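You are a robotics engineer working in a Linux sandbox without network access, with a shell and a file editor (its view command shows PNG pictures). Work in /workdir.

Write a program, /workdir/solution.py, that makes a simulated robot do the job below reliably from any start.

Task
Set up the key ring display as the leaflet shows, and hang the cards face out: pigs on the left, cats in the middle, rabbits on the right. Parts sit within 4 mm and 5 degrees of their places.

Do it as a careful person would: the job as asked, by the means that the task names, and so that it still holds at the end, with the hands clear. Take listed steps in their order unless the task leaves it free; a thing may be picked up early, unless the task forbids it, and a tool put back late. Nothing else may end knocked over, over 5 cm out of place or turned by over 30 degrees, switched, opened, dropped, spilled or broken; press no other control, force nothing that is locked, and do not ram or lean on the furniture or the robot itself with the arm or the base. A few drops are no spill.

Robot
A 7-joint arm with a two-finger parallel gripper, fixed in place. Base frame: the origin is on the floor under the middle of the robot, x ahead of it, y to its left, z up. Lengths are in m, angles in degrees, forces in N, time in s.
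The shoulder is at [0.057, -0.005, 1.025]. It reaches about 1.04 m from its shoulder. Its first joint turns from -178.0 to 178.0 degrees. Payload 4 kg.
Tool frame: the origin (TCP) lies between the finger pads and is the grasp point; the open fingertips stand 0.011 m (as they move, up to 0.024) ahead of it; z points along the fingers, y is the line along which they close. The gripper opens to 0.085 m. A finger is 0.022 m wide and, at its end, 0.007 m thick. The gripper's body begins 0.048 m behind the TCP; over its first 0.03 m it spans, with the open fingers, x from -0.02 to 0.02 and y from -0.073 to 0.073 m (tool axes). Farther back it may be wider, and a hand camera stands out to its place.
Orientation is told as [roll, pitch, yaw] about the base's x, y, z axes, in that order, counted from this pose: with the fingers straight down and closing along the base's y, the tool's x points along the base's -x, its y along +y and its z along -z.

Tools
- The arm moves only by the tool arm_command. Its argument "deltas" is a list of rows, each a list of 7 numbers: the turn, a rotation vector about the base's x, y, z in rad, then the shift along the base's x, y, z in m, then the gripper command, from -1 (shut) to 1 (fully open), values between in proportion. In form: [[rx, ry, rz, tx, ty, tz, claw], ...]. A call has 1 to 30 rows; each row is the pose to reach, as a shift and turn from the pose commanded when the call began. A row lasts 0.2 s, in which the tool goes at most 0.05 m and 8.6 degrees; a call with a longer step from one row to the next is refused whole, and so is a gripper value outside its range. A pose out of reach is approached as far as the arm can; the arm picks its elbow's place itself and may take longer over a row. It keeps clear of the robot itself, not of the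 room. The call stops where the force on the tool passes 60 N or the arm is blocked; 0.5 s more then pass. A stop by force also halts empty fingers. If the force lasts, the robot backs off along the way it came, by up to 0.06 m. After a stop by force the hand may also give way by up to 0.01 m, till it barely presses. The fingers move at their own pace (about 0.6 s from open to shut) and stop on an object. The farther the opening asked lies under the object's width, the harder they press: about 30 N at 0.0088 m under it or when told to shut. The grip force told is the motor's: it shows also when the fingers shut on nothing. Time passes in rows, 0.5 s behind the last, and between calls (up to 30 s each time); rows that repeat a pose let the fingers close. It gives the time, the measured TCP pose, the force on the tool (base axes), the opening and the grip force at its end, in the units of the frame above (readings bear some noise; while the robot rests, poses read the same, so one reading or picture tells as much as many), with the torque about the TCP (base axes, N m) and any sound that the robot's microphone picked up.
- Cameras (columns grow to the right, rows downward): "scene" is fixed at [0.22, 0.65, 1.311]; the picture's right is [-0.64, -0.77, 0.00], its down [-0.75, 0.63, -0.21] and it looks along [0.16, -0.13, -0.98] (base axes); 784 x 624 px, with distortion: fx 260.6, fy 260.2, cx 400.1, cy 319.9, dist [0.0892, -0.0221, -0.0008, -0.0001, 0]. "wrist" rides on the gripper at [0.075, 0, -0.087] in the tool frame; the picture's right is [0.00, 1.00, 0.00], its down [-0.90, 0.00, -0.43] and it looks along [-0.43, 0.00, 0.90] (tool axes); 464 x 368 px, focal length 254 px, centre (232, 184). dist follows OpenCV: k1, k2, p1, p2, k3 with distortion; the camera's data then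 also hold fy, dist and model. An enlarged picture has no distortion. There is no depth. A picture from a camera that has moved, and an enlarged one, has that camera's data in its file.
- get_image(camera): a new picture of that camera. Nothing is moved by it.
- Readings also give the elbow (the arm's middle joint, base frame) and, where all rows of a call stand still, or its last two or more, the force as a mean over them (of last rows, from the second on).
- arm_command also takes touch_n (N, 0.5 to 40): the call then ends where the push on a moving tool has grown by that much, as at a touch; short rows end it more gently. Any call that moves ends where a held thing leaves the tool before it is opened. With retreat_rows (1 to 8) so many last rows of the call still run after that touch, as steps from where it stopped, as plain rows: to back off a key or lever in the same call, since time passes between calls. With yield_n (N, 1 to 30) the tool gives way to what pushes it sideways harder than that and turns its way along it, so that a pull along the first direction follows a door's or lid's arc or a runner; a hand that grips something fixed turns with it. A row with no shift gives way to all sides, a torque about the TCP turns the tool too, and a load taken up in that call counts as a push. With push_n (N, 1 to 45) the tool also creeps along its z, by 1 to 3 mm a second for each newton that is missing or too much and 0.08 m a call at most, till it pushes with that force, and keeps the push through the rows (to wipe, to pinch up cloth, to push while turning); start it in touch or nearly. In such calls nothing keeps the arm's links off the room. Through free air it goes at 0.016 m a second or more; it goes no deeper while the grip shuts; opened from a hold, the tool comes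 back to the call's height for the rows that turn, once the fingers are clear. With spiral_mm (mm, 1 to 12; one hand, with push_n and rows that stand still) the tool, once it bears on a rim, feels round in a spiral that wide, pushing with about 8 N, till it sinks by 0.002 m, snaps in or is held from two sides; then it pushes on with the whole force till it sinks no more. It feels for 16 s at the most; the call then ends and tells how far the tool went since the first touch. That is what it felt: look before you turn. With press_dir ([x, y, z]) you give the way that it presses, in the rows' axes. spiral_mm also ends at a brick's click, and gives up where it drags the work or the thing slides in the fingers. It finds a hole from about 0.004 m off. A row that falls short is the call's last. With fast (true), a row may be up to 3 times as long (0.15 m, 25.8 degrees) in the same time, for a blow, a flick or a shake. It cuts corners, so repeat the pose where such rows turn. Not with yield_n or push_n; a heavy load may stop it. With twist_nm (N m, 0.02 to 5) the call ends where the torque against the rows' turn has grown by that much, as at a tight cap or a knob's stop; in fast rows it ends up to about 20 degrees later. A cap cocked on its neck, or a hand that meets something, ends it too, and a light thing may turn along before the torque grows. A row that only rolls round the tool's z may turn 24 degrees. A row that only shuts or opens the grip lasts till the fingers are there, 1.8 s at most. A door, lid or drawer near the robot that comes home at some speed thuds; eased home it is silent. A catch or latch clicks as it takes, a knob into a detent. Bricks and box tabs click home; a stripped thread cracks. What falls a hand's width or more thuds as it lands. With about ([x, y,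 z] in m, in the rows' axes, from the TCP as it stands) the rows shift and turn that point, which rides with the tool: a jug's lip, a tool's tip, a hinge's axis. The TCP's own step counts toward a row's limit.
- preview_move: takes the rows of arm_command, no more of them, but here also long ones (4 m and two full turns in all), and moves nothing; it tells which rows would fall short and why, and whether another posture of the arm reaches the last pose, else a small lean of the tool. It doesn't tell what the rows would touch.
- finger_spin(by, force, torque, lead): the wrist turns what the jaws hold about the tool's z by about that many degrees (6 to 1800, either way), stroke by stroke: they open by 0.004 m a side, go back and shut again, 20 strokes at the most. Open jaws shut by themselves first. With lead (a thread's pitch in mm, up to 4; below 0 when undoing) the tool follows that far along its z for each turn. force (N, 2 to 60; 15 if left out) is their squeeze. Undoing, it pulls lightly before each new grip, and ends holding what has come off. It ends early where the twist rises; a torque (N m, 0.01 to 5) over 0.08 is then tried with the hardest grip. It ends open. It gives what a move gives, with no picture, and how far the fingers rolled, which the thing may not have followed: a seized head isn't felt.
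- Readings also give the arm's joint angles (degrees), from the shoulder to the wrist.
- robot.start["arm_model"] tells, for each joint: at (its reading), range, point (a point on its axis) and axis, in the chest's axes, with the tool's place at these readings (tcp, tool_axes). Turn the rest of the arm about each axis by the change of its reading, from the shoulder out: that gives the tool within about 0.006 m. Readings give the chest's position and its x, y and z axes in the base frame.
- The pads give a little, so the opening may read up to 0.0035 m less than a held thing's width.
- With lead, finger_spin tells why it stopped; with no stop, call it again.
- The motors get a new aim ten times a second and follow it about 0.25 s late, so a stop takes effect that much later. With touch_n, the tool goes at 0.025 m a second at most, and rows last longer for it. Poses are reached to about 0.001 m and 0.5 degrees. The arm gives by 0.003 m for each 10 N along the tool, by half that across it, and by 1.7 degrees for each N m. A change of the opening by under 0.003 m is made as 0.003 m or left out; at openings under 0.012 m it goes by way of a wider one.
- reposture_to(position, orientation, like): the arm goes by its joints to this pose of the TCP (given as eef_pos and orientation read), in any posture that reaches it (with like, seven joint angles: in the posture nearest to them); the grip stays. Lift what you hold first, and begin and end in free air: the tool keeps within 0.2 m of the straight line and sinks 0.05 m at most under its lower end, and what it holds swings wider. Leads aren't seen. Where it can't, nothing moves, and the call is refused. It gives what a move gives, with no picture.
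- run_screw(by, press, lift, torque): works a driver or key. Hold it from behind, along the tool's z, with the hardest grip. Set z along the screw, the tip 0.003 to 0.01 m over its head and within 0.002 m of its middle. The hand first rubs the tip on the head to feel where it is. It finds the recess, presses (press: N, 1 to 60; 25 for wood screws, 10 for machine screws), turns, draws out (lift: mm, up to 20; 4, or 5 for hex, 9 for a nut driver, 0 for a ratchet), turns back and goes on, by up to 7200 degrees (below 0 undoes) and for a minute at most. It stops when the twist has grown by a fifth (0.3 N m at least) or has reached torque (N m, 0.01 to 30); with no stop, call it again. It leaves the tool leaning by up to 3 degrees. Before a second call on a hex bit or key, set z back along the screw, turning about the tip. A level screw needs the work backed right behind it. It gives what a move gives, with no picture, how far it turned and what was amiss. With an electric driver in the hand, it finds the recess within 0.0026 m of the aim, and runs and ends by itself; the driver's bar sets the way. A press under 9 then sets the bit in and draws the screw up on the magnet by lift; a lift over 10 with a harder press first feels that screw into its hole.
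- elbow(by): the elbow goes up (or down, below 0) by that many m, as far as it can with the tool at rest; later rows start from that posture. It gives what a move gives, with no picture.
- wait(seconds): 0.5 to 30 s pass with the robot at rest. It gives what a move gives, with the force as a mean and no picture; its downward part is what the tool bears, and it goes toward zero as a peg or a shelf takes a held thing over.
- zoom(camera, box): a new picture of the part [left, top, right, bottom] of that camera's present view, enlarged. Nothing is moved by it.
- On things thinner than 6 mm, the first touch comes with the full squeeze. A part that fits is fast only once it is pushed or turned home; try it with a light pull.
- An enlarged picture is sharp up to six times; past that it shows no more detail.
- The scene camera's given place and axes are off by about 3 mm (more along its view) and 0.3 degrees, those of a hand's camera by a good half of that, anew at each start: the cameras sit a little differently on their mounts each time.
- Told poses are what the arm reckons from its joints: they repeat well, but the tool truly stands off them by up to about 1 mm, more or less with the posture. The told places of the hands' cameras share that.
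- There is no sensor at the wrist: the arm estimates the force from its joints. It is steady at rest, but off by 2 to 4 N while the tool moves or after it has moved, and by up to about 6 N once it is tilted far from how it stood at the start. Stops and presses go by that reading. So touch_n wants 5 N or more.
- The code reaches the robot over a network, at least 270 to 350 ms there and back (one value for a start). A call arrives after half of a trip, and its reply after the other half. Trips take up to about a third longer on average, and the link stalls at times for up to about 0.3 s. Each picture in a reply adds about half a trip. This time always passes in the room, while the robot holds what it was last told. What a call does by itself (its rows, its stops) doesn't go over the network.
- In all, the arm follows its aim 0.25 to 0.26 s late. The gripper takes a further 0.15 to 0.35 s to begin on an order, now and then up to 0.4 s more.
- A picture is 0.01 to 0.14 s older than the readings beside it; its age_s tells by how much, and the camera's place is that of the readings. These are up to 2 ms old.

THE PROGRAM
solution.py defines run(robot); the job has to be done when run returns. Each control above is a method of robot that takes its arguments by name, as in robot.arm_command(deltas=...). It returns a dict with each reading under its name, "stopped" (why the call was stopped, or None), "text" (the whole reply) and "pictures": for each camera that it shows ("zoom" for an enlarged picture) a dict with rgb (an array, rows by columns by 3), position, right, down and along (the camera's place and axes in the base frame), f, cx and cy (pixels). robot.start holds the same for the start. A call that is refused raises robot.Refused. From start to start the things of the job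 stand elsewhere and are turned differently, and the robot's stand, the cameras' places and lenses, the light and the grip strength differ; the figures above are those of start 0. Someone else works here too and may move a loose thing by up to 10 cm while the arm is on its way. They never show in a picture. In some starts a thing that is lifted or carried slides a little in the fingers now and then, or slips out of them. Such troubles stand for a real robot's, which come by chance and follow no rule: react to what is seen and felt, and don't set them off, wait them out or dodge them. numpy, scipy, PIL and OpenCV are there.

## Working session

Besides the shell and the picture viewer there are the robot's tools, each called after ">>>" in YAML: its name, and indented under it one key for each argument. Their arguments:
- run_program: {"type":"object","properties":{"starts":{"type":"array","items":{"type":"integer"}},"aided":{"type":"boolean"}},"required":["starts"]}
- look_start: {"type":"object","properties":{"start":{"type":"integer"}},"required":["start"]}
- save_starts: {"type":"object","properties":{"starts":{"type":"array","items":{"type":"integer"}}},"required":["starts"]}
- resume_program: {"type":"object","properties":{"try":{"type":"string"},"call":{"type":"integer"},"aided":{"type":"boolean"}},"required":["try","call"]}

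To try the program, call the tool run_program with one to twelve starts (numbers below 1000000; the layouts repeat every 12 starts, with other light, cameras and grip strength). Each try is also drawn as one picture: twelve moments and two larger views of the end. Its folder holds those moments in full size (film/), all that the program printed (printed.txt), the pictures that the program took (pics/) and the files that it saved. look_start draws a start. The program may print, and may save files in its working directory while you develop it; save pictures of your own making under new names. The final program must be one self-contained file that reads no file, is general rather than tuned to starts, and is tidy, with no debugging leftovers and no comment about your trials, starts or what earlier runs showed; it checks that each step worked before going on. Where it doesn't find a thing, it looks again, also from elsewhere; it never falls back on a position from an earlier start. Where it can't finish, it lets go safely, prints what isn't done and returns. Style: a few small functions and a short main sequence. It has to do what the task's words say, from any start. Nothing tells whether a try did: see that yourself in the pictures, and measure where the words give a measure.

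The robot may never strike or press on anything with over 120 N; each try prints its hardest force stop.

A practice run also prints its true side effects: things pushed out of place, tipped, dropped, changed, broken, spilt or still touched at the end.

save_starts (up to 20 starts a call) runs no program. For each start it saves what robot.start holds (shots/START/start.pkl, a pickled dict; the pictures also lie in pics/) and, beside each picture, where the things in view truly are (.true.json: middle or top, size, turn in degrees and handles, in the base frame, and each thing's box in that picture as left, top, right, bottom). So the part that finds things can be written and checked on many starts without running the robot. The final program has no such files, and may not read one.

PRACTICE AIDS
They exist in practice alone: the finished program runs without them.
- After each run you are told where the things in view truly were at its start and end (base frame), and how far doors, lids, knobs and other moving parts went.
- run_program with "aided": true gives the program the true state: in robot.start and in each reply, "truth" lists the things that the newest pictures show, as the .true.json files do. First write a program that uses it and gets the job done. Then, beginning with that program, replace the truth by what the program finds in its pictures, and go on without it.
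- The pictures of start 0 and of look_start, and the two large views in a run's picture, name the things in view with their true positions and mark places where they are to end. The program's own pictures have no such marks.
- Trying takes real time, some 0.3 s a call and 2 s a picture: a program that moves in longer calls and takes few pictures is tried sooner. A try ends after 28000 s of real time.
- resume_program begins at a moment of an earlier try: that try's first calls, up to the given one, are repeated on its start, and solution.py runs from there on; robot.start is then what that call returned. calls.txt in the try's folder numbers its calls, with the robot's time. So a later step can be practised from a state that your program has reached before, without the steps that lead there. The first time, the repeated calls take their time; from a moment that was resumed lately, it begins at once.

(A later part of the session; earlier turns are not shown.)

```bash
cd /workdir; grep -v "fit#" runs/068_start40/log.txt | grep -v -E "grasp -> True|release left|arm_command .* w[0-9.]+ *$|push left" | cut -c1-140 | awk '$1>=330' | head -150
```

```text
332 799s arm_command 13 F [1.2 1.1 1.5] w20.4 STOP in row 9: the force on the tool chan 
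333 803s arm_command 9 F [-0.3 1.8 -0.8] w20.4 STOP in row 7: the force on the tool chan 
333 803s insert 0.0 -> False 
343 818s arm_command 13 F [0.8 1.7 0.9] w20.4 STOP in row 9: the force on the tool chan 
344 822s arm_command 9 F [1 2.4 1.1] w20.4 STOP in row 6: the force on the tool chan 
344 822s insert 1.3 -> False 
354 837s arm_command 13 F [0 0.8 0.9] w20.4 STOP in row 10: the force on the tool cha 
355 840s arm_command 8 F [-1.1 1.6 1.3] w20.4 STOP in row 7: the force on the tool chan 
355 840s insert -1.3 -> False 
365 857s arm_command 13 F [0.5 0.8 0.7] w19.9 STOP in row 10: the force on the tool cha 
367 867s arm_command 12 F [-0.7 1.4 -0.4] w28.8 THUD
367 867s insert 0.3 -> True 
369 869s TROUBLE Trouble('the finial is not where it was thought to be') ['carry_out', 'bring', 'put', 'check_seat', 'refit', 'track']
369 869s look_over
400 1018s recall 
400 1037s missing [] undone [7, 8, 9, 10, 11, 12, 13, 14, 15, 16, 17, 18, 19]
400 1037s carry_out step7 finial
400 1037s pick finial[144 -79 21] x[0.8 0.6 0] z[0 0 1] grip21@[2 0 -6] z[0.3 0 -1] x[-1 0 -0.3] 
412 1061s put step7 finial[115 59 242] x[1 0 0] z[0 0 1] 
428 1088s insert 0.0 -> True 
430 1090s carry_out step8 peg
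430 1093s pick peg[208 -63 30] x[1 0 0] z[0 0 1] grip8@[1 0 16] z[0.7 0 -0.7] x[-0.7 0 -0.7] 
445 1119s put step8 peg[-60 42 100] x[1 0 0] z[0 -1 0.2] 
461 1156s insert 0.0 -> True 
464 1159s PEGS [-7.1 87] 81
464 1159s carry_out step9 peg
464 1161s pick peg[263 -63 31] x[1 0 0] z[0 0 1] grip8@[1 0 16] z[0.7 0 -0.7] x[-0.7 0 -0.7] 
475 1181s put step9 peg[-2 40 102] x[1 0 0] z[0 -1 0.2] 
490 1209s insert 0.0 -> True 
493 1212s PEGS [-7.1 87] 81 [-7.8 87] 81
493 1212s carry_out step10 peg
493 1213s pick peg[208 -117 30] x[1 0 0] z[0 0 1] grip8@[1 0 16] z[0.7 0 -0.7] x[-0.7 0 -0.7] 
504 1227s put step10 peg[61 40 104] x[1 0 0] z[0 -1 0.2] 
519 1254s insert 0.0 -> True 
522 1257s PEGS [-7.1 87] 81 [-7.8 87] 81 [-8.5 86] 83
522 1257s carry_out step11 pink card
522 1257s pick pink card[294 108 43] x[1 0 0] z[0 -0.1 1] grip46@[0 -3 20] z[0 0.7 -0.7] x[0 0.7 0.7] 
535 1278s put step11 pink card[-62 37 73] x[1 0 0] z[0 -0.1 1] 
557 1319s insert 0.0 -> True 
564 1326s PEGS [-7.1 86] 83 [-7.8 87] 81 [-8.5 86] 83
564 1326s carry_out step12 yellow card
564 1326s pick yellow card[214 37 42] x[1 0 0] z[0 -0.1 1] grip46@[0 -9 20] z[0 0.3 -1] x[0 -1 -0.3] 
577 1342s put step12 yellow card[-2 37 74] x[1 0 0] z[0 -0.1 1] 
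598 1363s insert 0.0 -> True 
606 1369s PEGS [-7.1 86] 85 [-7.8 86] 83 [-8.5 86] 83
606 1370s carry_out step13 blue card
606 1376s pick blue card[243 131 18] x[1 0.2 -0.1] z[0.2 -0.9 0.4] grip46@[0 3 20] z[0 -0.7 -0.7] x[0 0.7 -0.7] 
618 1391s put rest blue card[-175 -104 36] x[0 -1 0] z[0.3 0 1] 
627 1428s insert 0.0 -> True 
627 1428s inspect blue card[-149 -104 0] x[0 -1 0] z[1 0 0] 
630 1434s pick blue card[-146 -105 2] x[0 -1 0] z[1 0 0] grip46@[0 -8 20] z[0 0.5 -0.9] x[0 -0.9 -0.5] 
644 1454s put step13 blue card[63 36 75] x[1 0 0] z[0 -0.1 1] 
666 1482s insert 0.0 -> True 
675 1492s PEGS [-8.5 86] 85 [-7.8 86] 85 [-8.5 86] 84
675 1492s carry_out step14 peg
675 1494s pick peg[318 -116 30] x[1 0 0] z[0 0 1] grip8@[1 0 16] z[0.7 0 -0.7] x[-0.7 0 -0.7] 
690 1639s put step14 peg[-62 40 188] x[1 0 0] z[0 -1 0.2] 
707 1676s insert 0.0 -> True 
724 1700s PEGS [-8.5 85] 86 [-8.5 86] 85 [-8.5 86] 84 [-7.1 170] 83
724 1700s carry_out step15 peg
724 1701s pick peg[263 -117 30] x[1 0 0] z[0 0 1] grip8@[1 0 16] z[0.7 0 -0.7] x[-0.7 0 -0.7] 
736 1720s put step15 peg[1 40 189] x[1 0 0] z[0 -1 0.2] 
752 1752s insert 0.0 -> True 
762 1766s PEGS [-8.5 85] 86 [-8.5 86] 85 [-9.2 86] 85 [-7.1 170] 83 [-8.5 170] 83
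762 1766s carry_out step16 peg
762 1767s pick peg[318 -64 30] x[1 0 0] z[0 0 1] grip8@[1 0 16] z[0.7 0 -0.7] x[-0.7 0 -0.7] 
776 1789s put step16 peg[62 39 188] x[1 0 0] z[0 -1 0.2] 
792 1824s insert 0.0 -> True 
808 1847s reseat step8 peg
816 1878s PEGS [-7.8 86] 85 [-9.2 85] 86 [-9.2 86] 85 [-7.1 170] 83 [-7.8 170] 83 [-8.5 171] 82
816 1878s carry_out step17 pink card
816 1881s pick pink card[435 77 1] x[-1 0 0] z[0 -1 0] grip76@[-8 -1 0] z[0.3 1 0] x[-1 0.3 0] 
828 1908s put rest pink card[-175 -104 1] x[0 -1 0] z[1 0 0] 
836 1951s insert 0.0 -> True 
836 1951s inspect pink card[-175 -104 1] x[0 -1 0] z[1 0 0] 
839 1958s pick pink card[-176 -103 1] x[0 -1 0] z[1 0 0] grip46@[0 -4 -8] z[0 0.9 -0.5] x[0 0.5 0.9] 
850 1979s put step17 pink card[-64 38 157] x[1 0 0] z[0 -0.1 1] 
851 1982s REFUSED reposture_to it found no way there; nothing moved
872 2025s insert 0.0 -> True 
889 2054s PEGS [-8.5 85] 86 [-9.9 85] 87 [-10.6 85] 86 [-7.8 170] 84 [-7.8 170] 83 [-8.5 170] 83
889 2054s carry_out step18 yellow card
889 2056s pick yellow card[365 171 0] x[1 0 0] z[0 1 -0.2] grip46@[0 -1 -22] z[0 1 0.3] x[0 -0.3 1] 
902 2088s put rest yellow card[-175 -104 1] x[0 -1 0] z[1 0 0] 
910 2153s insert 0.0 -> True 
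910 2153s inspect yellow card[-175 -104 1] x[0 -1 0] z[1 0 0] 
912 2156s pick yellow card[-175 -104 1] x[0 -1 0] z[1 0 0] grip46@[0 -6 6] z[0 0.7 -0.7] x[0 0.7 0.7] 
926 2189s put step18 yellow card[-1 37 158] x[1 0 0] z[0 -0.1 1] 
947 2231s insert 0.0 -> True 
963 2256s reseat step8 peg
973 2281s reseat step9 peg
981 2298s reseat step10 peg
990 2317s PEGS [-7.1 86] 85 [-12.7 82] 97 [-8.5 86] 84 [-9.2 169] 86 [-8.5 170] 85 [-7.8 170] 83
990 2317s carry_out step19 blue card
990 2320s pick blue card[331 -26 16] x[1 -0.2 0.1] z[-0.2 -0.9 0.2] grip46@[0 4 20] z[0 -0.9 -0.5] x[0 -0.5 0.9] 
1002 2347s put rest blue card[-175 -104 36] x[0 -1 0] z[0.3 0 1] 
1010 2372s insert 0.0 -> True 
1010 2372s inspect blue card[-149 -104 0] x[0 -1 0] z[1 0 0] 
1014 2380s pick blue card[-146 -104 2] x[0 -1 0] z[1 0 0] grip46@[0 -6 -22] z[0 0.7 -0.7] x[0 0.7 0.7] 
1026 2406s put step19 blue card[62 36 157] x[1 0 0] z[0 -0.1 1] 
1028 2411s REFUSED reposture_to it found no way there; nothing moved
1048 2453s insert 0.0 -> True 
1063 2473s TROUBLE Trouble('a peg is not in its hole') ['firm_pegs', 'looseness', 'gauge']
1064 2475s PEGS [-8.5 85] 85 [-8.5 86] 84 [-9.9 169] 87 [-9.2 169] 86 [-8.5 170] 84
1064 2475s look_over
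1136 2616s recall 
1143 2641s examine yellow card[2 -10 32] x[1 0.1 0] z[0 -0.5 -0.8] -> yellow card[3 -11 32] x[1 0.1 0] z[0 -0.5 -0.8] ERR [-0.4 0.6 0]
1150 2659s examine finial[-166 69 7] x[0 -1 0] z[-1 0 0.1] -> finial[-166 66 10] x[0 -1 0.3] z[-1 0.1 0] 
1150 2659s missing [] undone [6, 12]
1150 2659s carry_out step6 finial
1150 2659s free step6 finial[-115 60 241] x[1 0 0] z[0 0 1]
1150 2659s shove finial[-166 66 10] x[0 -1 0.3] z[-1 0.1 0]
1150 2660s TROUBLE Trouble("the finial can't be reached") ['carry_out', 'free']
1151 2662s PEGS [-8.5 85] 85 [-8.5 86] 84 [-9.9 169] 87 [-9.2 169] 86 [-8.5 170] 84
1151 2662s look_over
1212 2771s recall 
1212 2778s missing [] undone [6, 12]
1212 2778s carry_out step6 finial
1212 2778s free step6 finial[-114 60 241] x[1 0 0] z[0 0 1]
1212 2778s shove finial[-166 66 10] x[0 -1 0.3] z[-1 0.1 0]
1218 2796s arm_command 19 F [0.2 1.1 0.8] w0.0 STOP in row 18: the force on the tool cha 
1219 2799s arm_command 7 F [0.1 1.8 -0.2] w0.0 STOP in row 5: the force on the tool chan 
1230 2829s examine finial[-166 26 10] x[0 -1 0.3] z[-1 0.1 0] -> finial[-165 54 12] x[0.1 -1 0] z[-1 -0.1 0.1] 
1230 2832s pick finial[-165 54 12] x[0.1 -1 0] z[-1 -0.1 0.1] grip21@[-6 0 -2] z[-1 0 -0.3] x[-0.3 0 1] 
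1235 2844s free step6 finial[-114 60 241] x[1 0 0] z[0 0 1]
1235 2844s shove finial[-168 54 12] x[0 -1 0] z[-1 0 0.1]
1239 2854s arm_command 19 F [0 2.7 0] w0.0 STOP in row 19: the force on the tool cha 
1240 2857s arm_command 4 F [0 2.6 0.9] w0.0 STOP in row 3: the force on the tool chan 
1254 2892s examine finial[-167 30 12] x[0 -1 0] z[-1 0 0.1] -> finial[-166 55 10] x[0 -1 0] z[-1 0 0.1] 
1254 2894s pick finial[-166 55 10] x[0 -1 0] z[-1 0 0.1] grip21@[-6 0 -2] z[-1 0 -0.3] x[-0.3 0 1] 
1260 2908s free step6 finial[-114 60 241] x[1 0 0] z[0 0 1]
1260 2908s shove finial[-167 54 11] x[0 -1 0] z[-1 0 0.1]
1265 2924s arm_command 19 F [0.2 0.1 0.7] w0.0 STOP in row 19: the force on the tool cha 
1266 2929s arm_command 4 F [0.3 0.5 0.8] w0.0 STOP in row 4: the force on the tool chan 
1273 2966s examine finial[-168 16 11] x[0 -1 0] z[-1 0 0.1] -> finial[-167 49 9] x[0 -1 0] z[-1 0 0.1] 
1273 2966s free step6 finial[-114 60 241] x[1 0 0] z[0 0 1]
1273 2966s shove finial[-167 49 9] x[0 -1 0] z[-1 0 0.1]
1277 2984s arm_command 19 F [0 1.4 1.1] w0.0 STOP in row 19: the force on the tool cha 
1278 2988s arm_command 5 F [0.4 1.7 0.3] w0.0 STOP in row 4: the force on the tool chan 
1279 2995s arm_command 16 F [2.4 3.3 4.3] w0.0 THUD
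1289 3022s examine finial[-167 12 9] x[0 -1 0] z[-1 0 0.1] -> finial[-166 50 10] x[-0.1 -0.8 -0.5] z[-1 0.1 0.1] 
1289 3022s free step6 finial[-114 60 241] x[1 0 0] z[0 0 1]
1289 3022s shove finial[-166 50 10] x[-0.1 -0.8 -0.5] z[-1 0.1 0.1]
1292 3034s arm_command 18 F [0.1 2 0.6] w0.0 STOP in row 16: the force on the tool cha 
1293 3037s arm_command 7 F [-0.4 1.6 0] w0.0 STOP in row 3: the force on the tool chan 
1299 3059s examine finial[-166 65 10] x[-0.1 -0.8 -0.5] z[-1 0.1 0.1] -> finial[-163 64 10] x[-0.2 -0.6 -0.8] z[-0.9 0.3 0] 
1299 3059s free step6 finial[-114 60 241] x[1 0 0] z[0 0 1]
1299 3059s shove finial[-163 64 10] x[-0.2 -0.6 -0.8] z[-0.9 0.3 0]
1303 3072s arm_command 19 F [0.8 1.6 1.6] w0.0 STOP in row 19: the force on the tool cha 
1304 3075s arm_command 4 F [-0.6 1.4 0.6] w0.0 STOP in row 4: the force on the tool chan 
1305 3083s arm_command 20 F [1.1 3.1 3.1] w0.0 THUD
```

```bash
cd /workdir && awk '$1>=808 && $1<=992' runs/068_start40/log.txt | grep -E "peg|PEGS|card\[|push|STOP|THUD|insert" | cut -c1-130; awk '$1>=972 && $1<=982' runs/068_start40/moves.txt | cut -c1-170
```

```text
808 1847s fit#415 peg [0.54 2.6] [3.9 3 0.1] [0.8 -1.1 2.5] ERR [-1 0.2 1.1]
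808 1847s reseat step8 peg
812 1863s fit#418 peg [0.48 2] [3 2 0.1] [0.5 -0.8 2] ERR [-2.2 0.3 0.4]
816 1878s PEGS [-7.8 86] 85 [-9.2 85] 86 [-9.2 86] 85 [-7.1 170] 83 [-7.8 170] 83 [-8.5 171] 82
816 1881s pick pink card[435 77 1] x[-1 0 0] z[0 -1 0] grip76@[-8 -1 0] z[0.3 1 0] x[-1 0.3 0] 
828 1908s put rest pink card[-175 -104 1] x[0 -1 0] z[1 0 0] 
836 1951s insert 0.0 -> True 
836 1951s inspect pink card[-175 -104 1] x[0 -1 0] z[1 0 0] 
839 1958s pick pink card[-176 -103 1] x[0 -1 0] z[1 0 0] grip46@[0 -4 -8] z[0 0.9 -0.5] x[0 0.5 0.9] 
850 1979s put step17 pink card[-64 38 157] x[1 0 0] z[0 -0.1 1] 
861 2002s fit#432 peg [0.23 0.75] [0 -0.1 -1.3] [0.5 -0.6 0] ERR [-3.3 0 0.1]
861 2003s fit#433 peg [0.8 0.92] [-0.6 0.3 1.2] [1.6 -2.3 0.4] ERR [-1.3 -0.4 0.5]
867 2012s push left 18.2 yield 0.2
872 2025s insert 0.0 -> True 
880 2039s fit#446 peg [0.58 1.8] [2.7 2.5 0.1] [0.6 -0.7 1.8] ERR [-1.5 -0.7 1.6]
881 2041s fit#447 peg [0.53 1.6] [2.4 0 0] [0 -0.6 1.6] ERR [-1.7 -0.1 1.7]
882 2042s fit#448 peg [0.34 0.8] [1.2 3.5 0] [0.8 -0.3 0.8] ERR [-1.8 -1.5 0.9]
885 2047s fit#451 peg [0.51 2.6] [3.9 -0.5 0] [-0.1 -1.1 2.6] ERR [-1.1 -1.9 1]
888 2051s fit#454 peg [0.52 1.4] [2.1 -0.5 0] [-0.1 -0.5 1.4] ERR [-1 -0.6 1.5]
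889 2054s PEGS [-8.5 85] 86 [-9.9 85] 87 [-10.6 85] 86 [-7.8 170] 84 [-7.8 170] 83 [-8.5 170] 83
889 2056s pick yellow card[365 171 0] x[1 0 0] z[0 1 -0.2] grip46@[0 -1 -22] z[0 1 0.3] x[0 -0.3 1] 
902 2088s put rest yellow card[-175 -104 1] x[0 -1 0] z[1 0 0] 
910 2153s insert 0.0 -> True 
910 2153s inspect yellow card[-175 -104 1] x[0 -1 0] z[1 0 0] 
912 2156s pick yellow card[-175 -104 1] x[0 -1 0] z[1 0 0] grip46@[0 -6 6] z[0 0.7 -0.7] x[0 0.7 0.7] 
926 2189s put step18 yellow card[-1 37 158] x[1 0 0] z[0 -0.1 1] 
936 2209s fit#466 peg [0.71 0.86] [-0.3 0.9 0.2] [0.4 -1.5 0] ERR [-0.6 -1.4 3.4]
936 2209s fit#467 peg [0.76 0.71] [3.1 -2.8 0.7] [1.6 -0.4 -0.9] ERR [-0.6 0.3 2.5]
936 2210s fit#468 peg [0.81 0.88] [2.8 -3.6 -1.9] [3.4 0.2 -2.9] ERR [-0.6 0.6 1.1]
936 2210s fit#469 peg [0.82 0.88] [0.6 -3.9 -12.3] [3 1 -3] ERR [-0.5 0.6 0.7]
942 2220s push left 15.9 yield 0.3
947 2231s insert 0.0 -> True 
954 2244s fit#481 peg [0.53 2.8] [4.2 0 0] [0 -1.2 2.8] ERR [-1.3 0.1 1.6]
955 2246s fit#482 peg [0.53 3.6] [5.4 1.5 0.1] [0.4 -1.6 3.5] ERR [-1.1 0.3 1.3]
956 2247s fit#483 peg [0.45 2.4] [3.6 2.5 0.1] [0.7 -1 2.4] ERR [-1.1 -0.2 0.7]
957 2248s fit#484 peg [0.52 0.4] [0.6 4 0] [0.9 -0.1 0.4] ERR [-2.4 0.4 0.4]
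958 2249s fit#485 peg [0.6 0.2] [0.3 4 0] [0.9 -0.1 0.2] ERR [-2 -0.4 0.4]
961 2254s fit#488 peg [0.56 3.4] [5.1 0 0] [0 -1.5 3.3] ERR [-1.5 -0.2 1]
962 2255s fit#489 peg [0.56 3.8] [5.7 3 0.1] [0.9 -1.7 3.7] ERR [-0.8 0.6 0.8]
963 2256s fit#490 peg [0.5 2.8] [4.2 2 0.1] [0.6 -1.2 2.7] ERR [-1.4 -0.1 0.2]
963 2256s reseat step8 peg
970 2269s fit#492 peg [0.54 3.4] [5.1 -0.5 0] [-0.1 -1.5 3.3] ERR [-2.2 -0.6 0.8]
973 2281s reseat step9 peg
978 2288s fit#494 peg [0.36 0.2] [0.3 -6 0] [-1.4 -0.1 0.1] ERR [-3.3 3.9 3.4]
981 2298s reseat step10 peg
985 2304s fit#497 peg [0.47 3.8] [5.7 -0.5 0] [-0.1 -1.7 3.7] ERR [-1.2 0.1 0.1]
990 2317s PEGS [-7.1 86] 85 [-12.7 82] 97 [-8.5 86] 84 [-9.2 169] 86 [-8.5 170] 85 [-7.8 170] 83
990 2320s pick blue card[331 -26 16] x[1 -0.2 0.1] z[-0.2 -0.9 0.2] grip46@[0 4 20] z[0 -0.9 -0.5] x[0 -0.5 0.9] 
972 arm 4 dt2.1 [0. 0. 0.] [251.5 502.9 857.9] [ 61.5  37.8 -75.2] q [ 87  53 -15 124 -65 -77  57] F [-0.5  2.3  1.1] w8.4 
973 arm 17 dt4.9 [-50.9 -31.7  31.4] [200.4 471.2 888.5] [ 61.   38.1 -75.6] q [ 93  48 -19 129 -75 -80  57] F [-0.9  2.7 -0.3] w15.1 
974 arm 4 dt2.0 [0. 0. 0.] [200.8 471.4 888.3] [ 61.   38.1 -75.6] q [ 93  48 -19 129 -75 -80  57] F [-0.9  2.7 -0.2] w15.1 
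975 rep 0 dt2.5  [246.8 452.2 895.2] [ 52.9  29.8 -90.2] q [ 84  41 -22 122 -88 -71  77] F [-0.7  3.6 -0.1] w15.1 
976 arm 2 dt1.5 [18.5  3.2 -6.9] [265.1 455.1 888.3] [ 52.8  29.4 -90.7] q [ 82  42 -21 121 -86 -69  78] F [-1.5  2.7 -0.4] w15.1 
979 arm 6 dt4.2 [ 29.5  13.7 -24.5] [294.6 468.9 863.7] [ 52.3  29.4 -90.5] q [ 78  46 -19 120 -80 -66  76] F [-1.7  2.7 -0.6] w15.1 
980 arm 4 dt2.3 [0. 0. 0.] [295.1 469.  864.2] [ 52.5  29.6 -90.5] q [ 78  46 -18 120 -80 -67  76] F [-1.   1.1  0. ] w8.4 
981 arm 15 dt4.5 [-52.8 -22.3  39.2] [241.3 447.1 903.2] [ 52.9  29.5 -90.1] q [ 84  40 -23 122 -89 -71  78] F [-0.6  1.7 -0.6] w15.1 
982 arm 4 dt2.3 [0. 0. 0.] [241.6 447.1 903.2] [ 52.9  29.4 -90.1] q [ 84  40 -23 122 -89 -71  78] F [-0.6  1.7 -0.5] w15.1 
```

```bash
cd /workdir && cat tmp/when.py; cat src/i_plan.py
```

```text
# when.py RUN STATE a b z first last : crops of a bench point in the zoom pictures
exec(open('/workdir/dev/lib.py').read())
import os
run=sys.argv[1]; h=state(run,int(sys.argv[2])); p=origin(h.bench.frame@at(*map(float,sys.argv[3:6]))); first,last=map(int,sys.argv[6:8]); r=float(sys.argv[8]) if len(sys.argv)>8 else 35
d=sorted(glob.glob(f'/workdir/runs/{run}*'))[0]; zs=[int(l.split()[0]) for l in open(d+'/calls.txt') if 'zoom' in l]
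fs=sorted(glob.glob(d+'/pics/*zoom.json'),key=lambda f:int(os.path.basename(f).split('_')[0])); I=[]
for c,f in zip(zs[-len(fs):],fs):
    if first<=c<=last:
        j=json.load(open(f)); C=camera_of(j); l=apply(inv(C),p[None])[0]; u=l[:2]/l[2]*j['f']+[j['cx'],j['cy']]
        if l[2]>0 and 5<u[0]<459 and 5<u[1]<363:
            k=60/(r*MM*j['f']/l[2]); im=cv2.warpAffine(cv2.imread(f[:-5]+'.png'),np.array([[k,0,60-k*u[0]],[0,k,60-k*u[1]]]),(120,120)); cv2.putText(im,str(c),(2,12),0,0.45,(0,0,255),1); I.append(im)
I=[I[k] for k in np.unique(np.linspace(0,len(I)-1,22).astype(int))]; mont(I,11)
# ---------------------------------------------------------------- places

@dataclass(eq=False)
class Place:
    """A pose for a part: the way out of it, how deep the part is in, the mouths (holder, point) it goes into, and how
    it sags once let go. As drawn, it is told in the axes of its base, and a holder is the place of an earlier part."""
    kind: Kind
    pose: np.ndarray
    out: np.ndarray = field(default_factory=Z.copy)
    depth: float = 0.0
    mouths: list = field(default_factory=list)
    base: Kind = PLINTH
    drawn: "Place" = None
    risk: float = 0.0
    sag: np.ndarray = field(default_factory=EYE.copy)

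    @property
    def rest(self):
        return self.pose @ self.sag

    def points(self):
        return np.array([origin(holder.pose @ shift(point)) for holder, point in self.mouths])

    def way(self, *gaps):
        """Poses of the part when it is out of the mouth by these gaps."""
        return shift((self.depth + np.array(gaps))[:, None] * self.out) @ self.pose

    def turned_like(self, T):
        """Of the poses that are the same as this one, the nearest to T."""
        poses = self.pose @ self.kind.same
        return poses[apart(poses, T)[1].argmin()]

    def has(self, thing, roughly=False):
        distance, angle = (8 * MM, 15) if roughly or self.kind in CARDS else (5 * MM, 9)
        off, askew = apart(self.rest @ self.kind.same, thing.pose)
        return thing.kind is self.kind and ((off < distance) & (askew < angle + 7.5 * (len(self.kind.same) > 1))).any()


def sagging(out=0.0, aside=0.0):
    """How a peg lies in its hole: the lower the more mm it is out, and so many degrees aside."""
    return at(y=-0.4, z=-13) @ turn(X, 6 + 1.5 * out) @ turn(Y, aside) @ at(z=13 + out)


def leaflet_steps():
    """The parts' places on the plinth in the leaflet's order; a mouth names the step that set its holder."""
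    steps = [Place(PLINTH, EYE)]
    posts = [Place(POST, at(s * 110, 12.5, 102) @ turn(Z, 90 + 90 * s), Z, 24 * MM, [(steps[0], (s * 110, 12.5, 15))])
             for s in (-1, 1)]
    grooves = [(post, (s * 103, 12.5, 213)) for s, post in zip((-1, 1), posts)]
    panels = [Place(PANEL, at(0, 12.5, foot + 42), Z, (213 - foot) * MM, grooves) for foot in (15, 99)]
    steps += [*posts, *panels, Place(HEADER, at(0, 12.5, 209), Z, 30 * MM, grooves)]
    steps += [Place(FINIAL, at(s * 114.5, 12.5, 225.8), Z, 8.2 * MM, [(post, (s * 114.5, 12.5, 213))])
              for s, post in zip((-1, 1), posts)]
    for panel, height in zip(panels, (85, 169)):
        holes = at(np.array(COLUMNS), 5, height) @ turn(X, 78)
        pegs = [Place(PEG, hole @ at(z=13), hole[:3, 2], 12 * MM, [(panel, origin(hole) / MM)], sag=sagging()) for hole in holes]
        tips = [peg.rest @ at(z=25) @ turn(X, -4.7) for peg in pegs]
        steps += pegs + [Place(kind, shift(origin(tip @ at(z=-21))) @ turn(X, 3) @ at(z=-26.3), tip[:3, 2], 22.8 * MM,
                               [(peg, origin(tip) / MM)], sag=at(z=-1)) for kind, peg, tip in zip(CARDS, pegs, tips)]
    return steps


def slots(kind):
    """The places for a kind of part in its holder. A board that fills its slot's length is hard to get back in."""
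    holder, poses, depth = SLOTS[kind]
    top = origin(holder.shape.boxes[0])[2] * 2
    return [Place(kind, T, Z, depth * MM, [(Place(holder, EYE), (origin(T) * [1, 1, 0] + top * Z) / MM)], holder,
                  risk=3 if holder is RACK and T[2, 2] > 0.9 else 0.3) for T in poses]


SPOTS = products(at(x=np.arange(-400, 401, 25)), at(y=np.arange(-130, 131, 26)))
STEPS = leaflet_steps()
STORES = [place for kind in SLOTS for place in slots(kind)]


def located(bench, drawn):
    """A drawn place as its base now stands, moved to where its mouths have been seen."""
    base = level(bench.one(drawn.base).pose)
    place = replace(drawn, pose=base @ drawn.pose, out=base[:3, :3] @ drawn.out, mouths=[], drawn=drawn)
    holders = [bench.placed.get(earlier) if earlier.mouths else bench.one(earlier.kind) for earlier, _ in drawn.mouths]
    if holders and None not in holders:
        points = np.array([point for _, point in drawn.mouths]) * MM
        place.mouths = [(holder, origin(inv(earlier.rest) @ shift(point)))
                        for holder, (earlier, _), point in zip(holders, drawn.mouths, points)]
        seen, points = place.points(), apply(base, points)
        twist = turn(Z, heading(seen[-1] - seen[0]) - heading(points[-1] - points[0]))
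        place.pose = shift(seen.mean(0)) @ twist @ shift(-points.mean(0)) @ place.pose
    return place


def places_for(bench, kind, drawn):
    return [located(bench, place) for place in drawn if place.kind is kind and bench.all(place.base)]


def place_of(bench, thing):
    """Where a thing is, and how it comes out of there."""
    for place in places_for(bench, thing.kind, STEPS[1:] + STORES):
        sunk = (origin(thing.pose) - origin(place.pose)) @ place.out
        if -0.01 < sunk < place.depth and any(Place(thing.kind, shift(sunk * place.out) @ place.pose @ T).has(thing, True)
                                              for T in thing.kind.alike):
            upright = thing.pose[:3, :3] @ np.round(place.out @ thing.pose[:3, :3])
            return replace(place, pose=thing.pose, out=upright if place.out[2] > 0.9 else place.out, depth=place.depth - sunk)
    lifts = np.arange(25) * 0.01
    clear = clearance(shift(lifts[:, None] * Z)[:, None] @ thing.boxes, bench.boxes(thing)) > -3 * MM
    return Place(thing.kind, thing.pose, depth=lifts[clear.argmax()])


def topples(kind, T):
    """Whether a thing that is let go on the board at this pose falls over: a card that leans back sinks onto its back."""
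    return kind in CARDS and -0.9 < T[2, 1] < -0.2


def landing(kind, T, share=1.0):
    """Where a thing that is let go on the board comes to lie, or is after that share of its way there."""
    if not topples(kind, T):
        return T
    foot = T @ at(z=-38 * np.sign(T[2, 2]))
    return nudged(foot, share * step_between(foot, facing(np.cross(Z, T[:3, 0]), T[:3, 0], origin(foot)))) @ inv(foot) @ T


def rests(bench, thing, shunned=NO_BOXES):
    """Free places where a thing can be put down for a while: in its holder, or on the board."""
    shunned = np.concatenate([shunned, [shift(origin(tool)) @ box(40, 40, (-100, 0)) for tool in bench.failures[-2:]] or NO_BOXES])
    kind, others = thing.kind, np.concatenate([bench.boxes(thing), shunned])
    places = [place for place in places_for(bench, kind, STORES * (kind not in CARDS))
              if clearance(place.pose @ kind.shape.boxes[None],
                           np.concatenate([bench.boxes(thing, place.mouths[0][0]), shunned]))[0] > 4 * MM]
    spots = bench.frame @ SPOTS
    for (lie, risk), yaw in itertools.product(RESTING[kind], range(0, 360, 90)):
        lie = shift(-Z * lowest(kind.shape, lie)) @ turn(Z, yaw) @ lie
        bodies = (spots @ landing(kind, lie))[:, None] @ kind.shape.boxes
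        on_board = within(bench.frame @ box(870, 320, 2000), apply(bodies[:, 0], CORNERS)).all(1)
        room = clearance(bodies, others, 0.06) * on_board
        worth = room + (room > 0.012) - 0.1 * np.abs(norm((origin(spots) - SHOULDER)[:, :2], axis=1) - 0.5)
        worth += 0.3 * np.minimum(origin(SPOTS)[:, 1] + 0.08, 0)
        places += [Place(kind, spots[k] @ lie, risk=risk) for k in [worth.argmax()] if room[k] > 0.012]
    return places


# ---------------------------------------------------------------- grips

PLAY = 7 * MM
REGRIP = 1.0


@dataclass(eq=False)
class Grip:
    """A tool pose in a part's axes, the part's width between the fingers, and how poor a hold that is."""
    pose: np.ndarray
    width: float
    flaw: float


def grips(kind, width, closing, pinches, bite, flaw=0.0, lever=0.0, step=15, past=None):
    """Grips across a part from all round the closing axis, with the fingertips bite mm past each pinch point, or
    with their leading corner past mm behind the part's xz plane. A pinch far off the middle is poorer by lever."""
    across = facing(np.roll(closing, 1), np.roll(closing, 2)) @ HALF_TURNS[[0] if len(kind.same) > 1 else [0, 3]]
    found = []
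    for pinch, way in itertools.product(pinches, products(turn(closing, np.arange(0.0, 360, step)), across)):
        T = at(*pinch) @ way @ shift(Z * (bite * MM - fingertip(width * MM)))
        if past is not None:
            T = at(y=np.sign(way[1, 2] + 1e-6) * (past - 11 * abs(way[1, 0]))) @ T
        found.append(T)
    room = clearance(np.array(found)[:, None] @ hand_boxes(width * MM)[4:], kind.shape.boxes)
    return [Grip(T, width * MM, flaw + lever * norm(origin(T @ shift(Z * 0.012)))) for T, free in zip(found, room) if free > 0]


def along(axis, values, base=(0, 0, 0)):
    return [np.array(base) + axis * value for value in values]


def card_grips(kind):
    return (grips(kind, 46, X, along(Z, (-22, -8, 6, 20)), 0, 0.8, 5, past=1.4)
            + grips(kind, 46, X, along(Z, (-22, -8, 6, 20)), 0, 0.3, 5, past=4.5)
            + grips(kind, 46, X, along(Z, (-20, -5, 10, 22)), 0, 0.0, 5, past=8)
            + grips(kind, 76, Z, along(X, (-8, 8)), 0, 2.0, past=1.4) + grips(kind, 76, Z, along(X, (-8, 8)), 0, 1.5, past=5)
            + grips(kind, 2.3, Y, along(X, (-12, 0, 12), 28 * Z), 4, 1.0, step=30))


GRIPS = {
    POST: (grips(POST, 30, Y, along(Z, (-90, -45, 0, 25, 50, 75, 95)), 8, 0, 12)
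           + grips(POST, 30, X, along(Z, (-90, 0, 50, 95)), 8, 1, 12)),
    PANEL: (grips(PANEL, 15, Y, along(X, range(-60, 61, 15), 28 * Z), 6, 0, 12, step=10)
            + grips(PANEL, 15, Y, itertools.product((-84, 84), [0], (-22, 22)), 6, 1.5, 12)
            + grips(PANEL, 84, Z, along(X, range(-60, 61, 30)), 0, 4, 12, past=5)),
    HEADER: (grips(HEADER, 15, Y, [(x, 0, z) for x in range(-75, 76, 25) for z in (-12, 12)], 6, 0, 12)
             + grips(HEADER, 52, Z, along(X, range(-90, 91, 30)), 0, 0.5, 12, past=6)
             + grips(HEADER, 52, Z, along(X, range(-60, 61, 30)), 0, 1.5, 12, past=2.5)),
    FINIAL: (grips(FINIAL, 21.2, Y, [(0, 0, 0)], 6) + grips(FINIAL, 21.2, Y, [(0, 0, 3)], 6.5, 0.4)
             + grips(FINIAL, 35.2, Z, along(X, (-5, 0, 5), -3.4 * Z), 7, 4, step=360)),
    PEG: (grips(PEG, 8, Y, along(Z, [17]), 1) + grips(PEG, 8, Y, along(Z, (0, 13)), 4, 3)
          + grips(PEG, 50, Z, along(X, (-8, 0, 8)), 3.5, 6, step=360)),
    **{kind: card_grips(kind) for kind in CARDS}}
# How a part may be put down on the board, and how risky that is.
RESTING = {POST: [(turn(Y, -90), 0), (EYE, 0.3)], FINIAL: [(FINIAL.lies[1], 1.5)], PEG: [(FRONT, 1.5)],
           PANEL: [(EYE, 1)], HEADER: [(EYE, 0.3), (turn(Y, 90), 1), (turn(Y, -90), 1)],
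           **{kind: list(zip(turn(X, np.array([104, -90, -18, -162])), (0.5, 0, 0.3, 0.5))) for kind in CARDS}}


@dataclass
class Handling:
    """How many mm under its width a thing is gripped and past its seat it is pressed, by how many mm the empty hand
    draws back and the thing is lifted out, and how far a look may correct its pose in the fingers (degrees about, and
    mm along: the way across the line of sight, the fingers' closing line, and the line of sight)."""
    squeeze: float = 9
    press: float = 3
    back: float = 70
    lift: float = 40
    doubt: tuple = (0.3, 0.4, 0.3, 1, 0.4, 1)


HANDLING = {PLINTH: Handling(), POST: Handling(), PANEL: Handling(), HEADER: Handling(),
            FINIAL: Handling(6, 2.5, doubt=(0.1, 0.05, 0.1, 0.8, 0.3, 0.15)), PEG: Handling(doubt=(0.3, 0.4, 0.3, 0.8, 0.3, 0.15)),
            **{kind: Handling(5, 0.3, 45, 26, (3, 0.4, 3, 1, 0.4, 1)) for kind in CARDS}}


def hand_way(place, tools):
    """For tool poses at a place: those with the empty hand drawn back, and those with the part lifted out."""
    handling = HANDLING[place.kind]
    back = tools[:, None] @ at(z=-handling.back * np.array([0, 0.2, 0.5, 1]))
    return back, place.way(0.01, handling.lift * MM) @ inv(place.pose) @ tools[:, None]


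@dataclass
class Options:
    """For each grip, its tool poses at a place; for each of those, the arm's postures and their costs (inf: not possible)."""
    tools: np.ndarray
    joints: np.ndarray
    costs: np.ndarray

    def best(self, near=None):
        """For each grip the least cost, and its tool pose and posture. Swinging from the postures near costs too."""
        costs = self.costs + (0 if near is None else swing(self.joints, np.reshape(near, (-1, 1, 1, 7))))
        pick = np.arange(len(costs)), *np.unravel_index(costs.reshape(len(costs), -1).argmin(1), costs.shape[1:])
        return costs[pick], self.tools[pick[:2]], self.joints[pick]


def hand_costs(bench, thing, place, tools, widths, placing):
    """How near the hand comes to other things with these tool poses at a place, as a cost (inf: it doesn't fit)."""
    sunk = min(clearance(place.pose @ place.kind.shape.boxes[None], bench.ground())[0], 0)
    ground, others = np.concatenate([shift(Z * sunk) @ bench.ground(), bench.frame @ WALLS, STAND]), bench.boxes(thing)
    fall = landing(place.kind, place.pose, np.linspace([0], [1], 7)) if placing and topples(place.kind, place.pose) else NO_BOXES
    around, cost = np.concatenate([others, products(fall, place.kind.shape.boxes)]), np.zeros(len(tools))
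    for width in np.unique(widths):
        these = np.flatnonzero(widths == width)
        back, lifted = hand_way(place, tools[these])
        for poses, opening, boxes, least in ((back[:, :1], width, ground, -1.2 * MM), (back, width + PLAY, around, 0.8 * MM),
                                             (lifted, width, others, 2 * MM), (back[:, :1], width + PLAY, ground, -1.2 * MM)):
            left = np.isfinite(cost[these])
            bodies = poses[left][:, :, None] @ hand_boxes(opening)
            room = clearance(bodies.reshape(-1, poses.shape[1] * bodies.shape[2], 4, 4), boxes, 6 * MM)
            cost[these[left]] += np.where(room < least, np.inf, (6 * MM - room) * (80 if boxes is ground else 150))
    return cost


def blocked(bench, thing, place):
    """Whether a loose thing lies in the way to a place in the display."""
    bodies = products(place.way(0.01, -place.depth / 2, -place.depth), place.kind.shape.boxes)
    return place.drawn in STEPS and clearance(bodies[None], bench.boxes(thing, *bench.placed.values()))[0] < MM


def options(bench, camera, thing, place, choices, placing):
    """The ways of using each grip at a place. At the end of the reach a board may be taken with a lean of the
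    hand, which it follows as the fingers close."""
    leans = np.array([0.0, -8, 8] if place.kind in (PANEL, HEADER) and not placing else [0.0])
    tools = products(place.pose, place.kind.same)[None, :, None] @ np.array([grip.pose for grip in choices])[:, None, None]
    tools = (tools @ at(z=10) @ turn(X, leans) @ at(z=-10)).reshape(-1, 4, 4)
    widths, cost = np.repeat([[grip.width, grip.flaw / 2] for grip in choices], len(tools) // len(choices), 0).T
    cost += np.resize((10 if place.mouths else 2) * (leans != 0), len(cost))
    possible = (norm(origin(tools @ shift(-HAND * Z)) - SHOULDER, axis=1) < 0.731) & (tools[:, 2, 2] < 0.1)
    these = np.flatnonzero(possible & (not placing or not blocked(bench, thing, place)))
    cost[these] += hand_costs(bench, thing, place, tools[these], widths[these], placing)
    these = these[np.isfinite(cost[these])]
    for failure in bench.failures * bool(len(these)):
        distance, angle = apart(tools[these], failure)
        cost[these] += 1.5 * (distance < 0.015) * (angle < 18)
    joints, strain = np.zeros((len(tools), 2 * len(SWIVELS), 7)), np.full((len(tools), 2 * len(SWIVELS)), np.inf)
    if len(these):
        ends = np.concatenate([way[:, [-1, 0]] for way in hand_way(place, tools[these])], 1)
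        joints[these], strain[these] = efforts(ends, bench.obstacles(thing))
    if placing and place.mouths:
        screens = bench.boxes(thing, part="screens")
        for k in np.flatnonzero(np.isfinite(strain).any(1)):
            cost[k] += blindness(camera, place, tools[k], widths[k], screens)
    return Options(*(table.reshape(len(choices), -1, *table.shape[1:]) for table in (tools, joints, cost[:, None] + strain)))


def blindness(camera, place, tool, width, screens):
    """How poorly the camera will see the mouths of a place, and the end of the part that goes in."""
    mouths = place.points()
    lifted = place.way(0.015)[0] @ inv(place.pose) @ tool
    eye, ends = origin(lifted @ camera.lens), mouths + 0.015 * place.out
    slant = np.degrees(np.arccos(unit(eye - mouths) @ place.out))
    outside = (np.abs(camera.pixels(lifted, mouths) - camera.size / 2) > camera.size / 2 - 15).any(1)
    covered = hidden(eye, ends, lifted @ hand_screens(width)) | hidden(eye, mouths + 2 * MM * place.out, screens)
    return (2 * outside + covered + 0.04 * np.maximum(np.abs(slant - 45) - 15, 0)).mean()


def stages(bench, camera, thing, goals, between):
    """The cost of going on from each place (the goals first); and for each grip that of going on with it, and the
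    arm's posture at the next place."""
    def best_at(place):
        return options(bench, camera, thing, place, GRIPS[thing.kind], True).best()[::2]

    arriving, postures = map(np.array, zip(*[best_at(place) for place in goals + between]))
    leaving = np.array([best_at(Place(thing.kind, landing(thing.kind, place.pose)))[0] if topples(thing.kind, place.pose) else costs
                        for place, costs in zip(goals + between, arriving)])
    risks = np.array([place.risk for place in goals + between])
    further = risks + np.repeat([0, np.inf], [len(goals), len(between)])
    for _ in range(3):
        onward = (arriving + further[:, None]).min(0)
        further[len(goals):] = (risks + REGRIP + (leaving + onward).min(1))[len(goals):]
    onward = arriving + further[:, None]
    return further, onward.min(0), postures[onward.argmin(0), np.arange(onward.shape[1])]
```

```bash
cd /workdir && for s in 35 36 38 39 41 42 44; do echo "== $s"; grep -E "PEGS|carry_out|put rest|reseat|insert.*False|TROUBLE" runs/068_start$s/log.txt | awk '/step12/{f=1} f' | sed -E 's/^[0-9]+ [0-9]+s //; s/put rest.*/R/; s/carry_out step([0-9]+).*/S\1/; s/ 8[0-9]\]/]/g; s/ 1[67][0-9]\]/]/g; s/\[//g; s/\] /\//g; s/TROUBLE.*/TR/; s/insert.*/miss/; s/reseat step([0-9]+) peg/reseat\1/' | tr '\n' ' ' | sed 's/ S1/\nS1/g; s/PEGS//g'; echo; done
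```

```text
== 35
S12  -7.4/84 -7.8/82 -8.2/83
S13  -7.4/85 -7.8/83 -8.2/84
S14  -7.4/85 -7.8/83 -8.9/85 -7.4/81
S15  -7.4/85 -7.1/83 -8.9/85 -7.4/82 -8.5/83
S16  -7.4/85 -7.7/85 -8.9/85 -7.4/82 -8.5/83 -8.2/81
S17  -8.8/85 -7.7/85 -8.9/85 -8.1/84 -8.5/83 -8.2/82
S18 R TR  -8.8/85 -8.5/85 -8.9/85 -8.1/84 -8.5/83 -8.2/82  -8.8/85 -8.5/85 -8.9/85 -8.1/84 -8.5/83 -8.2/82
S18  -8.8/86 -8.5/85 -9.6/86 -8.1/85 -8.5/85 -8.2/82
S19  -8.8/86 -8.5/85 -9.6/86 -8.1/85 -8.5/85 -8.9/84 
== 36
S12  -8.1/85 -7.8/84 -8.2/83
S13 reseat10  -8.1/85 -8.5/85 -8.2/85
S14  -8.1/85 -8.5/85 -8.2/85 -7.4/83
S15  -8.8/85 -8.5/85 -8.9/85 -7.4/83 -7.8/81
S16  -9.5/86 -8.5/85 -8.9/86 -7.4/83 -7.8/81 -8.2/81
S17 R  -9.5/87 -9.9/86 -9.6/86 -8.1/84 -7.8/81 -8.2/81
S18 R reseat8 reseat9 reseat10  -8.1/85 -9.2/84 -8.2/85 -8.8/85 -9.2/85 -8.2/81
S19 R  -8.8/85 -9.2/85 -8.9/85 -10.3/85 -9.2/85 -8.9/84 
== 38
S12  -7.8/83 -7.8/84 -7.8/83
S13  -8.5/84 -7.8/84 -7.8/85
S14  -9.2/85 -7.8/85 -7.8/85 -9.2/81
S15  -9.2/85 -7.8/85 -8.5/85 -9.2/81 -9.2/83
S16  -9.2/85 -9.2/85 -8.5/85 -9.2/81 -9.2/83 -8.5/82
S17 R  -9.2/85 -9.2/85 -9.2/86 -9.2/83 -9.2/83 -7.8/83
S18  -9.2/86 -9.2/85 -9.2/86 -9.2/83 -9.2/84 -7.8/83
S19 R  -9.9/86 -9.2/85 -9.2/87 -9.2/85 -9.2/85 -8.5/84 
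== 39
S12 R  -8.2/84 -8.5/84 -8/83
S13  -8.2/85 -8.5/84 -8.8/84
S14  -8.2/85 -8.5/85 -8.8/84 -8.2/81
S15  -9.6/85 -8.5/85 -8.8/85 -8.2/81 -8.5/81
S16  -9.6/85 -8.5/85 -8.8/85 -8.2/82 -8.5/81 -8.8/81
S17  -9.6/85 -8.5/85 -8.8/85 -8.9/84 -8.5/81 -8.8/81
S18 R R  -9.6/86 -8.8/85 -8.9/85 -8.5/83 -8.8/81
S19 R reseat15  -11.1/87 -9.9/86 -10.2/86 -9/85 -9.3/84 -8.9/84 
== 41
S12  -8.9/84 -8.5/84 -7.4/81
S13  -8.9/84 -8.5/84 -7.4/83
S14  -8.9/85 -7.8/85 -7.4/83 -8.2/82
S15  -8.9/85 -9.2/85 -7.4/85 -8.2/82 -7.8/81
S16  -9.5/85 -9.2/85 -7.4/85 -8.2/83 -7.1/81 -7.4/82
S17 R reseat14  -10.3/86 -9.2/86 -8.1/85 -8.2/85 -7.1/81 -7.4/83
S18 R reseat8 reseat9 reseat14  -8.2/84 -7.8/85 -9.5/87 -8.2/85 -7.8/85 -7.4/83
S19 reseat10  -8.2/85 -8.5/85 -7.4/85 -8.2/85 -7.8/85 -7.4/84 
== 42
S12  -7.9/83 -8.5/84 -7.7/81
S13 R  -8.6/85 -8.5/85 -8.5/83
S14  -8.6/85 -8.5/85 -8.5/84 -8.6/83
S15  -8.6/85 -8.5/85 -9.1/84 -8.6/83 -8.5/83
S16  -8.6/85 -8.5/85 -9.1/85 -8.6/83 -8.5/83 -7.7/81
S17 TR  -8.6/85 -9.2/85 -9.1/85 -8.6/83 -8.5/83 -7.7/81  -8.6/85 -9.2/85 -9.1/85 -8.6/83 -8.5/83 -7.7/81
S17  -9.2/86 -9.2/85 -9.1/85 -8.6/84 -8.5/83 -7.7/81
S18 TR  -9.2/86 -9.2/85 -9.1/85 -8.6/84 -8.5/83 -7.7/81  -9.2/86 -9.2/85 -9.1/85 -8.6/84 -8.5/83 -7.7/81
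S18 TR  -9.2/86 -9.2/85 -9.1/85 -8.6/84 -8.5/83 -7.7/81  -9.2/86 -9.2/85 -9.1/85 -8.6/84 -8.5/83 -7.7/81
S18 TR  -9.2/86 -9.2/85 -9.1/85 -8.6/84 -8.5/83 -7.7/81  -9.2/86 -9.2/85 -9.1/85 -8.6/84 -8.5/83 -7.7/81
S18 TR  -9.2/86 -9.2/85 -9.1/85 -8.6/84 -8.5/83 -7.7/81  -9.2/86 -9.2/85 -9.1/85 -8.6/84 -8.5/83 -7.7/81
S18 TR  -9.2/86 -9.2/85 -9.1/85 -8.6/84 -8.5/83 -7.7/81  -9.2/86 -9.2/85 -9.1/85 -8.6/84 -8.5/83 -7.7/81
S18 TR  -9.2/86 -9.2/85 -9.1/85 -8.6/84 -8.5/83 -7.7/81  -9.2/86 -9.2/85 -9.1/85 -8.6/84 -8.5/83 -7.7/81
S18 TR 
== 44
S12 R  -7.1/85 -7.7/85
S13 R TR  -7.8/85  -7.8/85
S13 reseat10  -8.5/85 -7.7/84
S14  -9.2/85 -8.4/81
S15 reseat8  -7.8/84 -9.8/86 -8.4/82 -8.4/83
S16 reseat9  -7.8/85 -7.7/85 -10.5/87 -7.7/83 -7.7/83 -7.6/81
S17 R reseat10  -8.5/85 -8.4/85 -8.4/85 -8.4/83 -7.6/81
S18 R R reseat9  -9.2/86 -7.7/85 -8.4/85 -9.1/85 -8.4/85 -8.4/82
S19 R R  -9.9/86 -9.8/86 -9.8/86 -8.4/85 -9/84 
```

```bash
cd /workdir && export OMP_NUM_THREADS=1 OPENBLAS_NUM_THREADS=1; grep -n THUD runs/068_*/log.txt | cut -c1-110 | head -30; python tmp/when.py 068_start40 889 -115 60 241 430 1100 30
```

```text
runs/068_start37/log.txt:913:1537 3295s reposture_to 0 F [-1.1 -0.6 0.6] w85.2 THUD
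runs/068_start39/log.txt:580:903 1759s arm_command 9 F [-2.2 -1.7 -1.3] w53.0 THUD
runs/068_start40/log.txt:255:367 867s arm_command 12 F [-0.7 1.4 -0.4] w28.8 THUD
runs/068_start40/log.txt:901:1279 2995s arm_command 16 F [2.4 3.3 4.3] w0.0 THUD
runs/068_start40/log.txt:924:1305 3083s arm_command 20 F [1.1 3.1 3.1] w0.0 THUD
runs/068_start44/log.txt:670:1003 2202s arm_command 9 F [-1.8 -2.4 -3.7] w53.6 THUD
runs/068_start44/log.txt:733:1104 2433s arm_command 9 F [-1 2.2 1.2] w53.2 THUD
```

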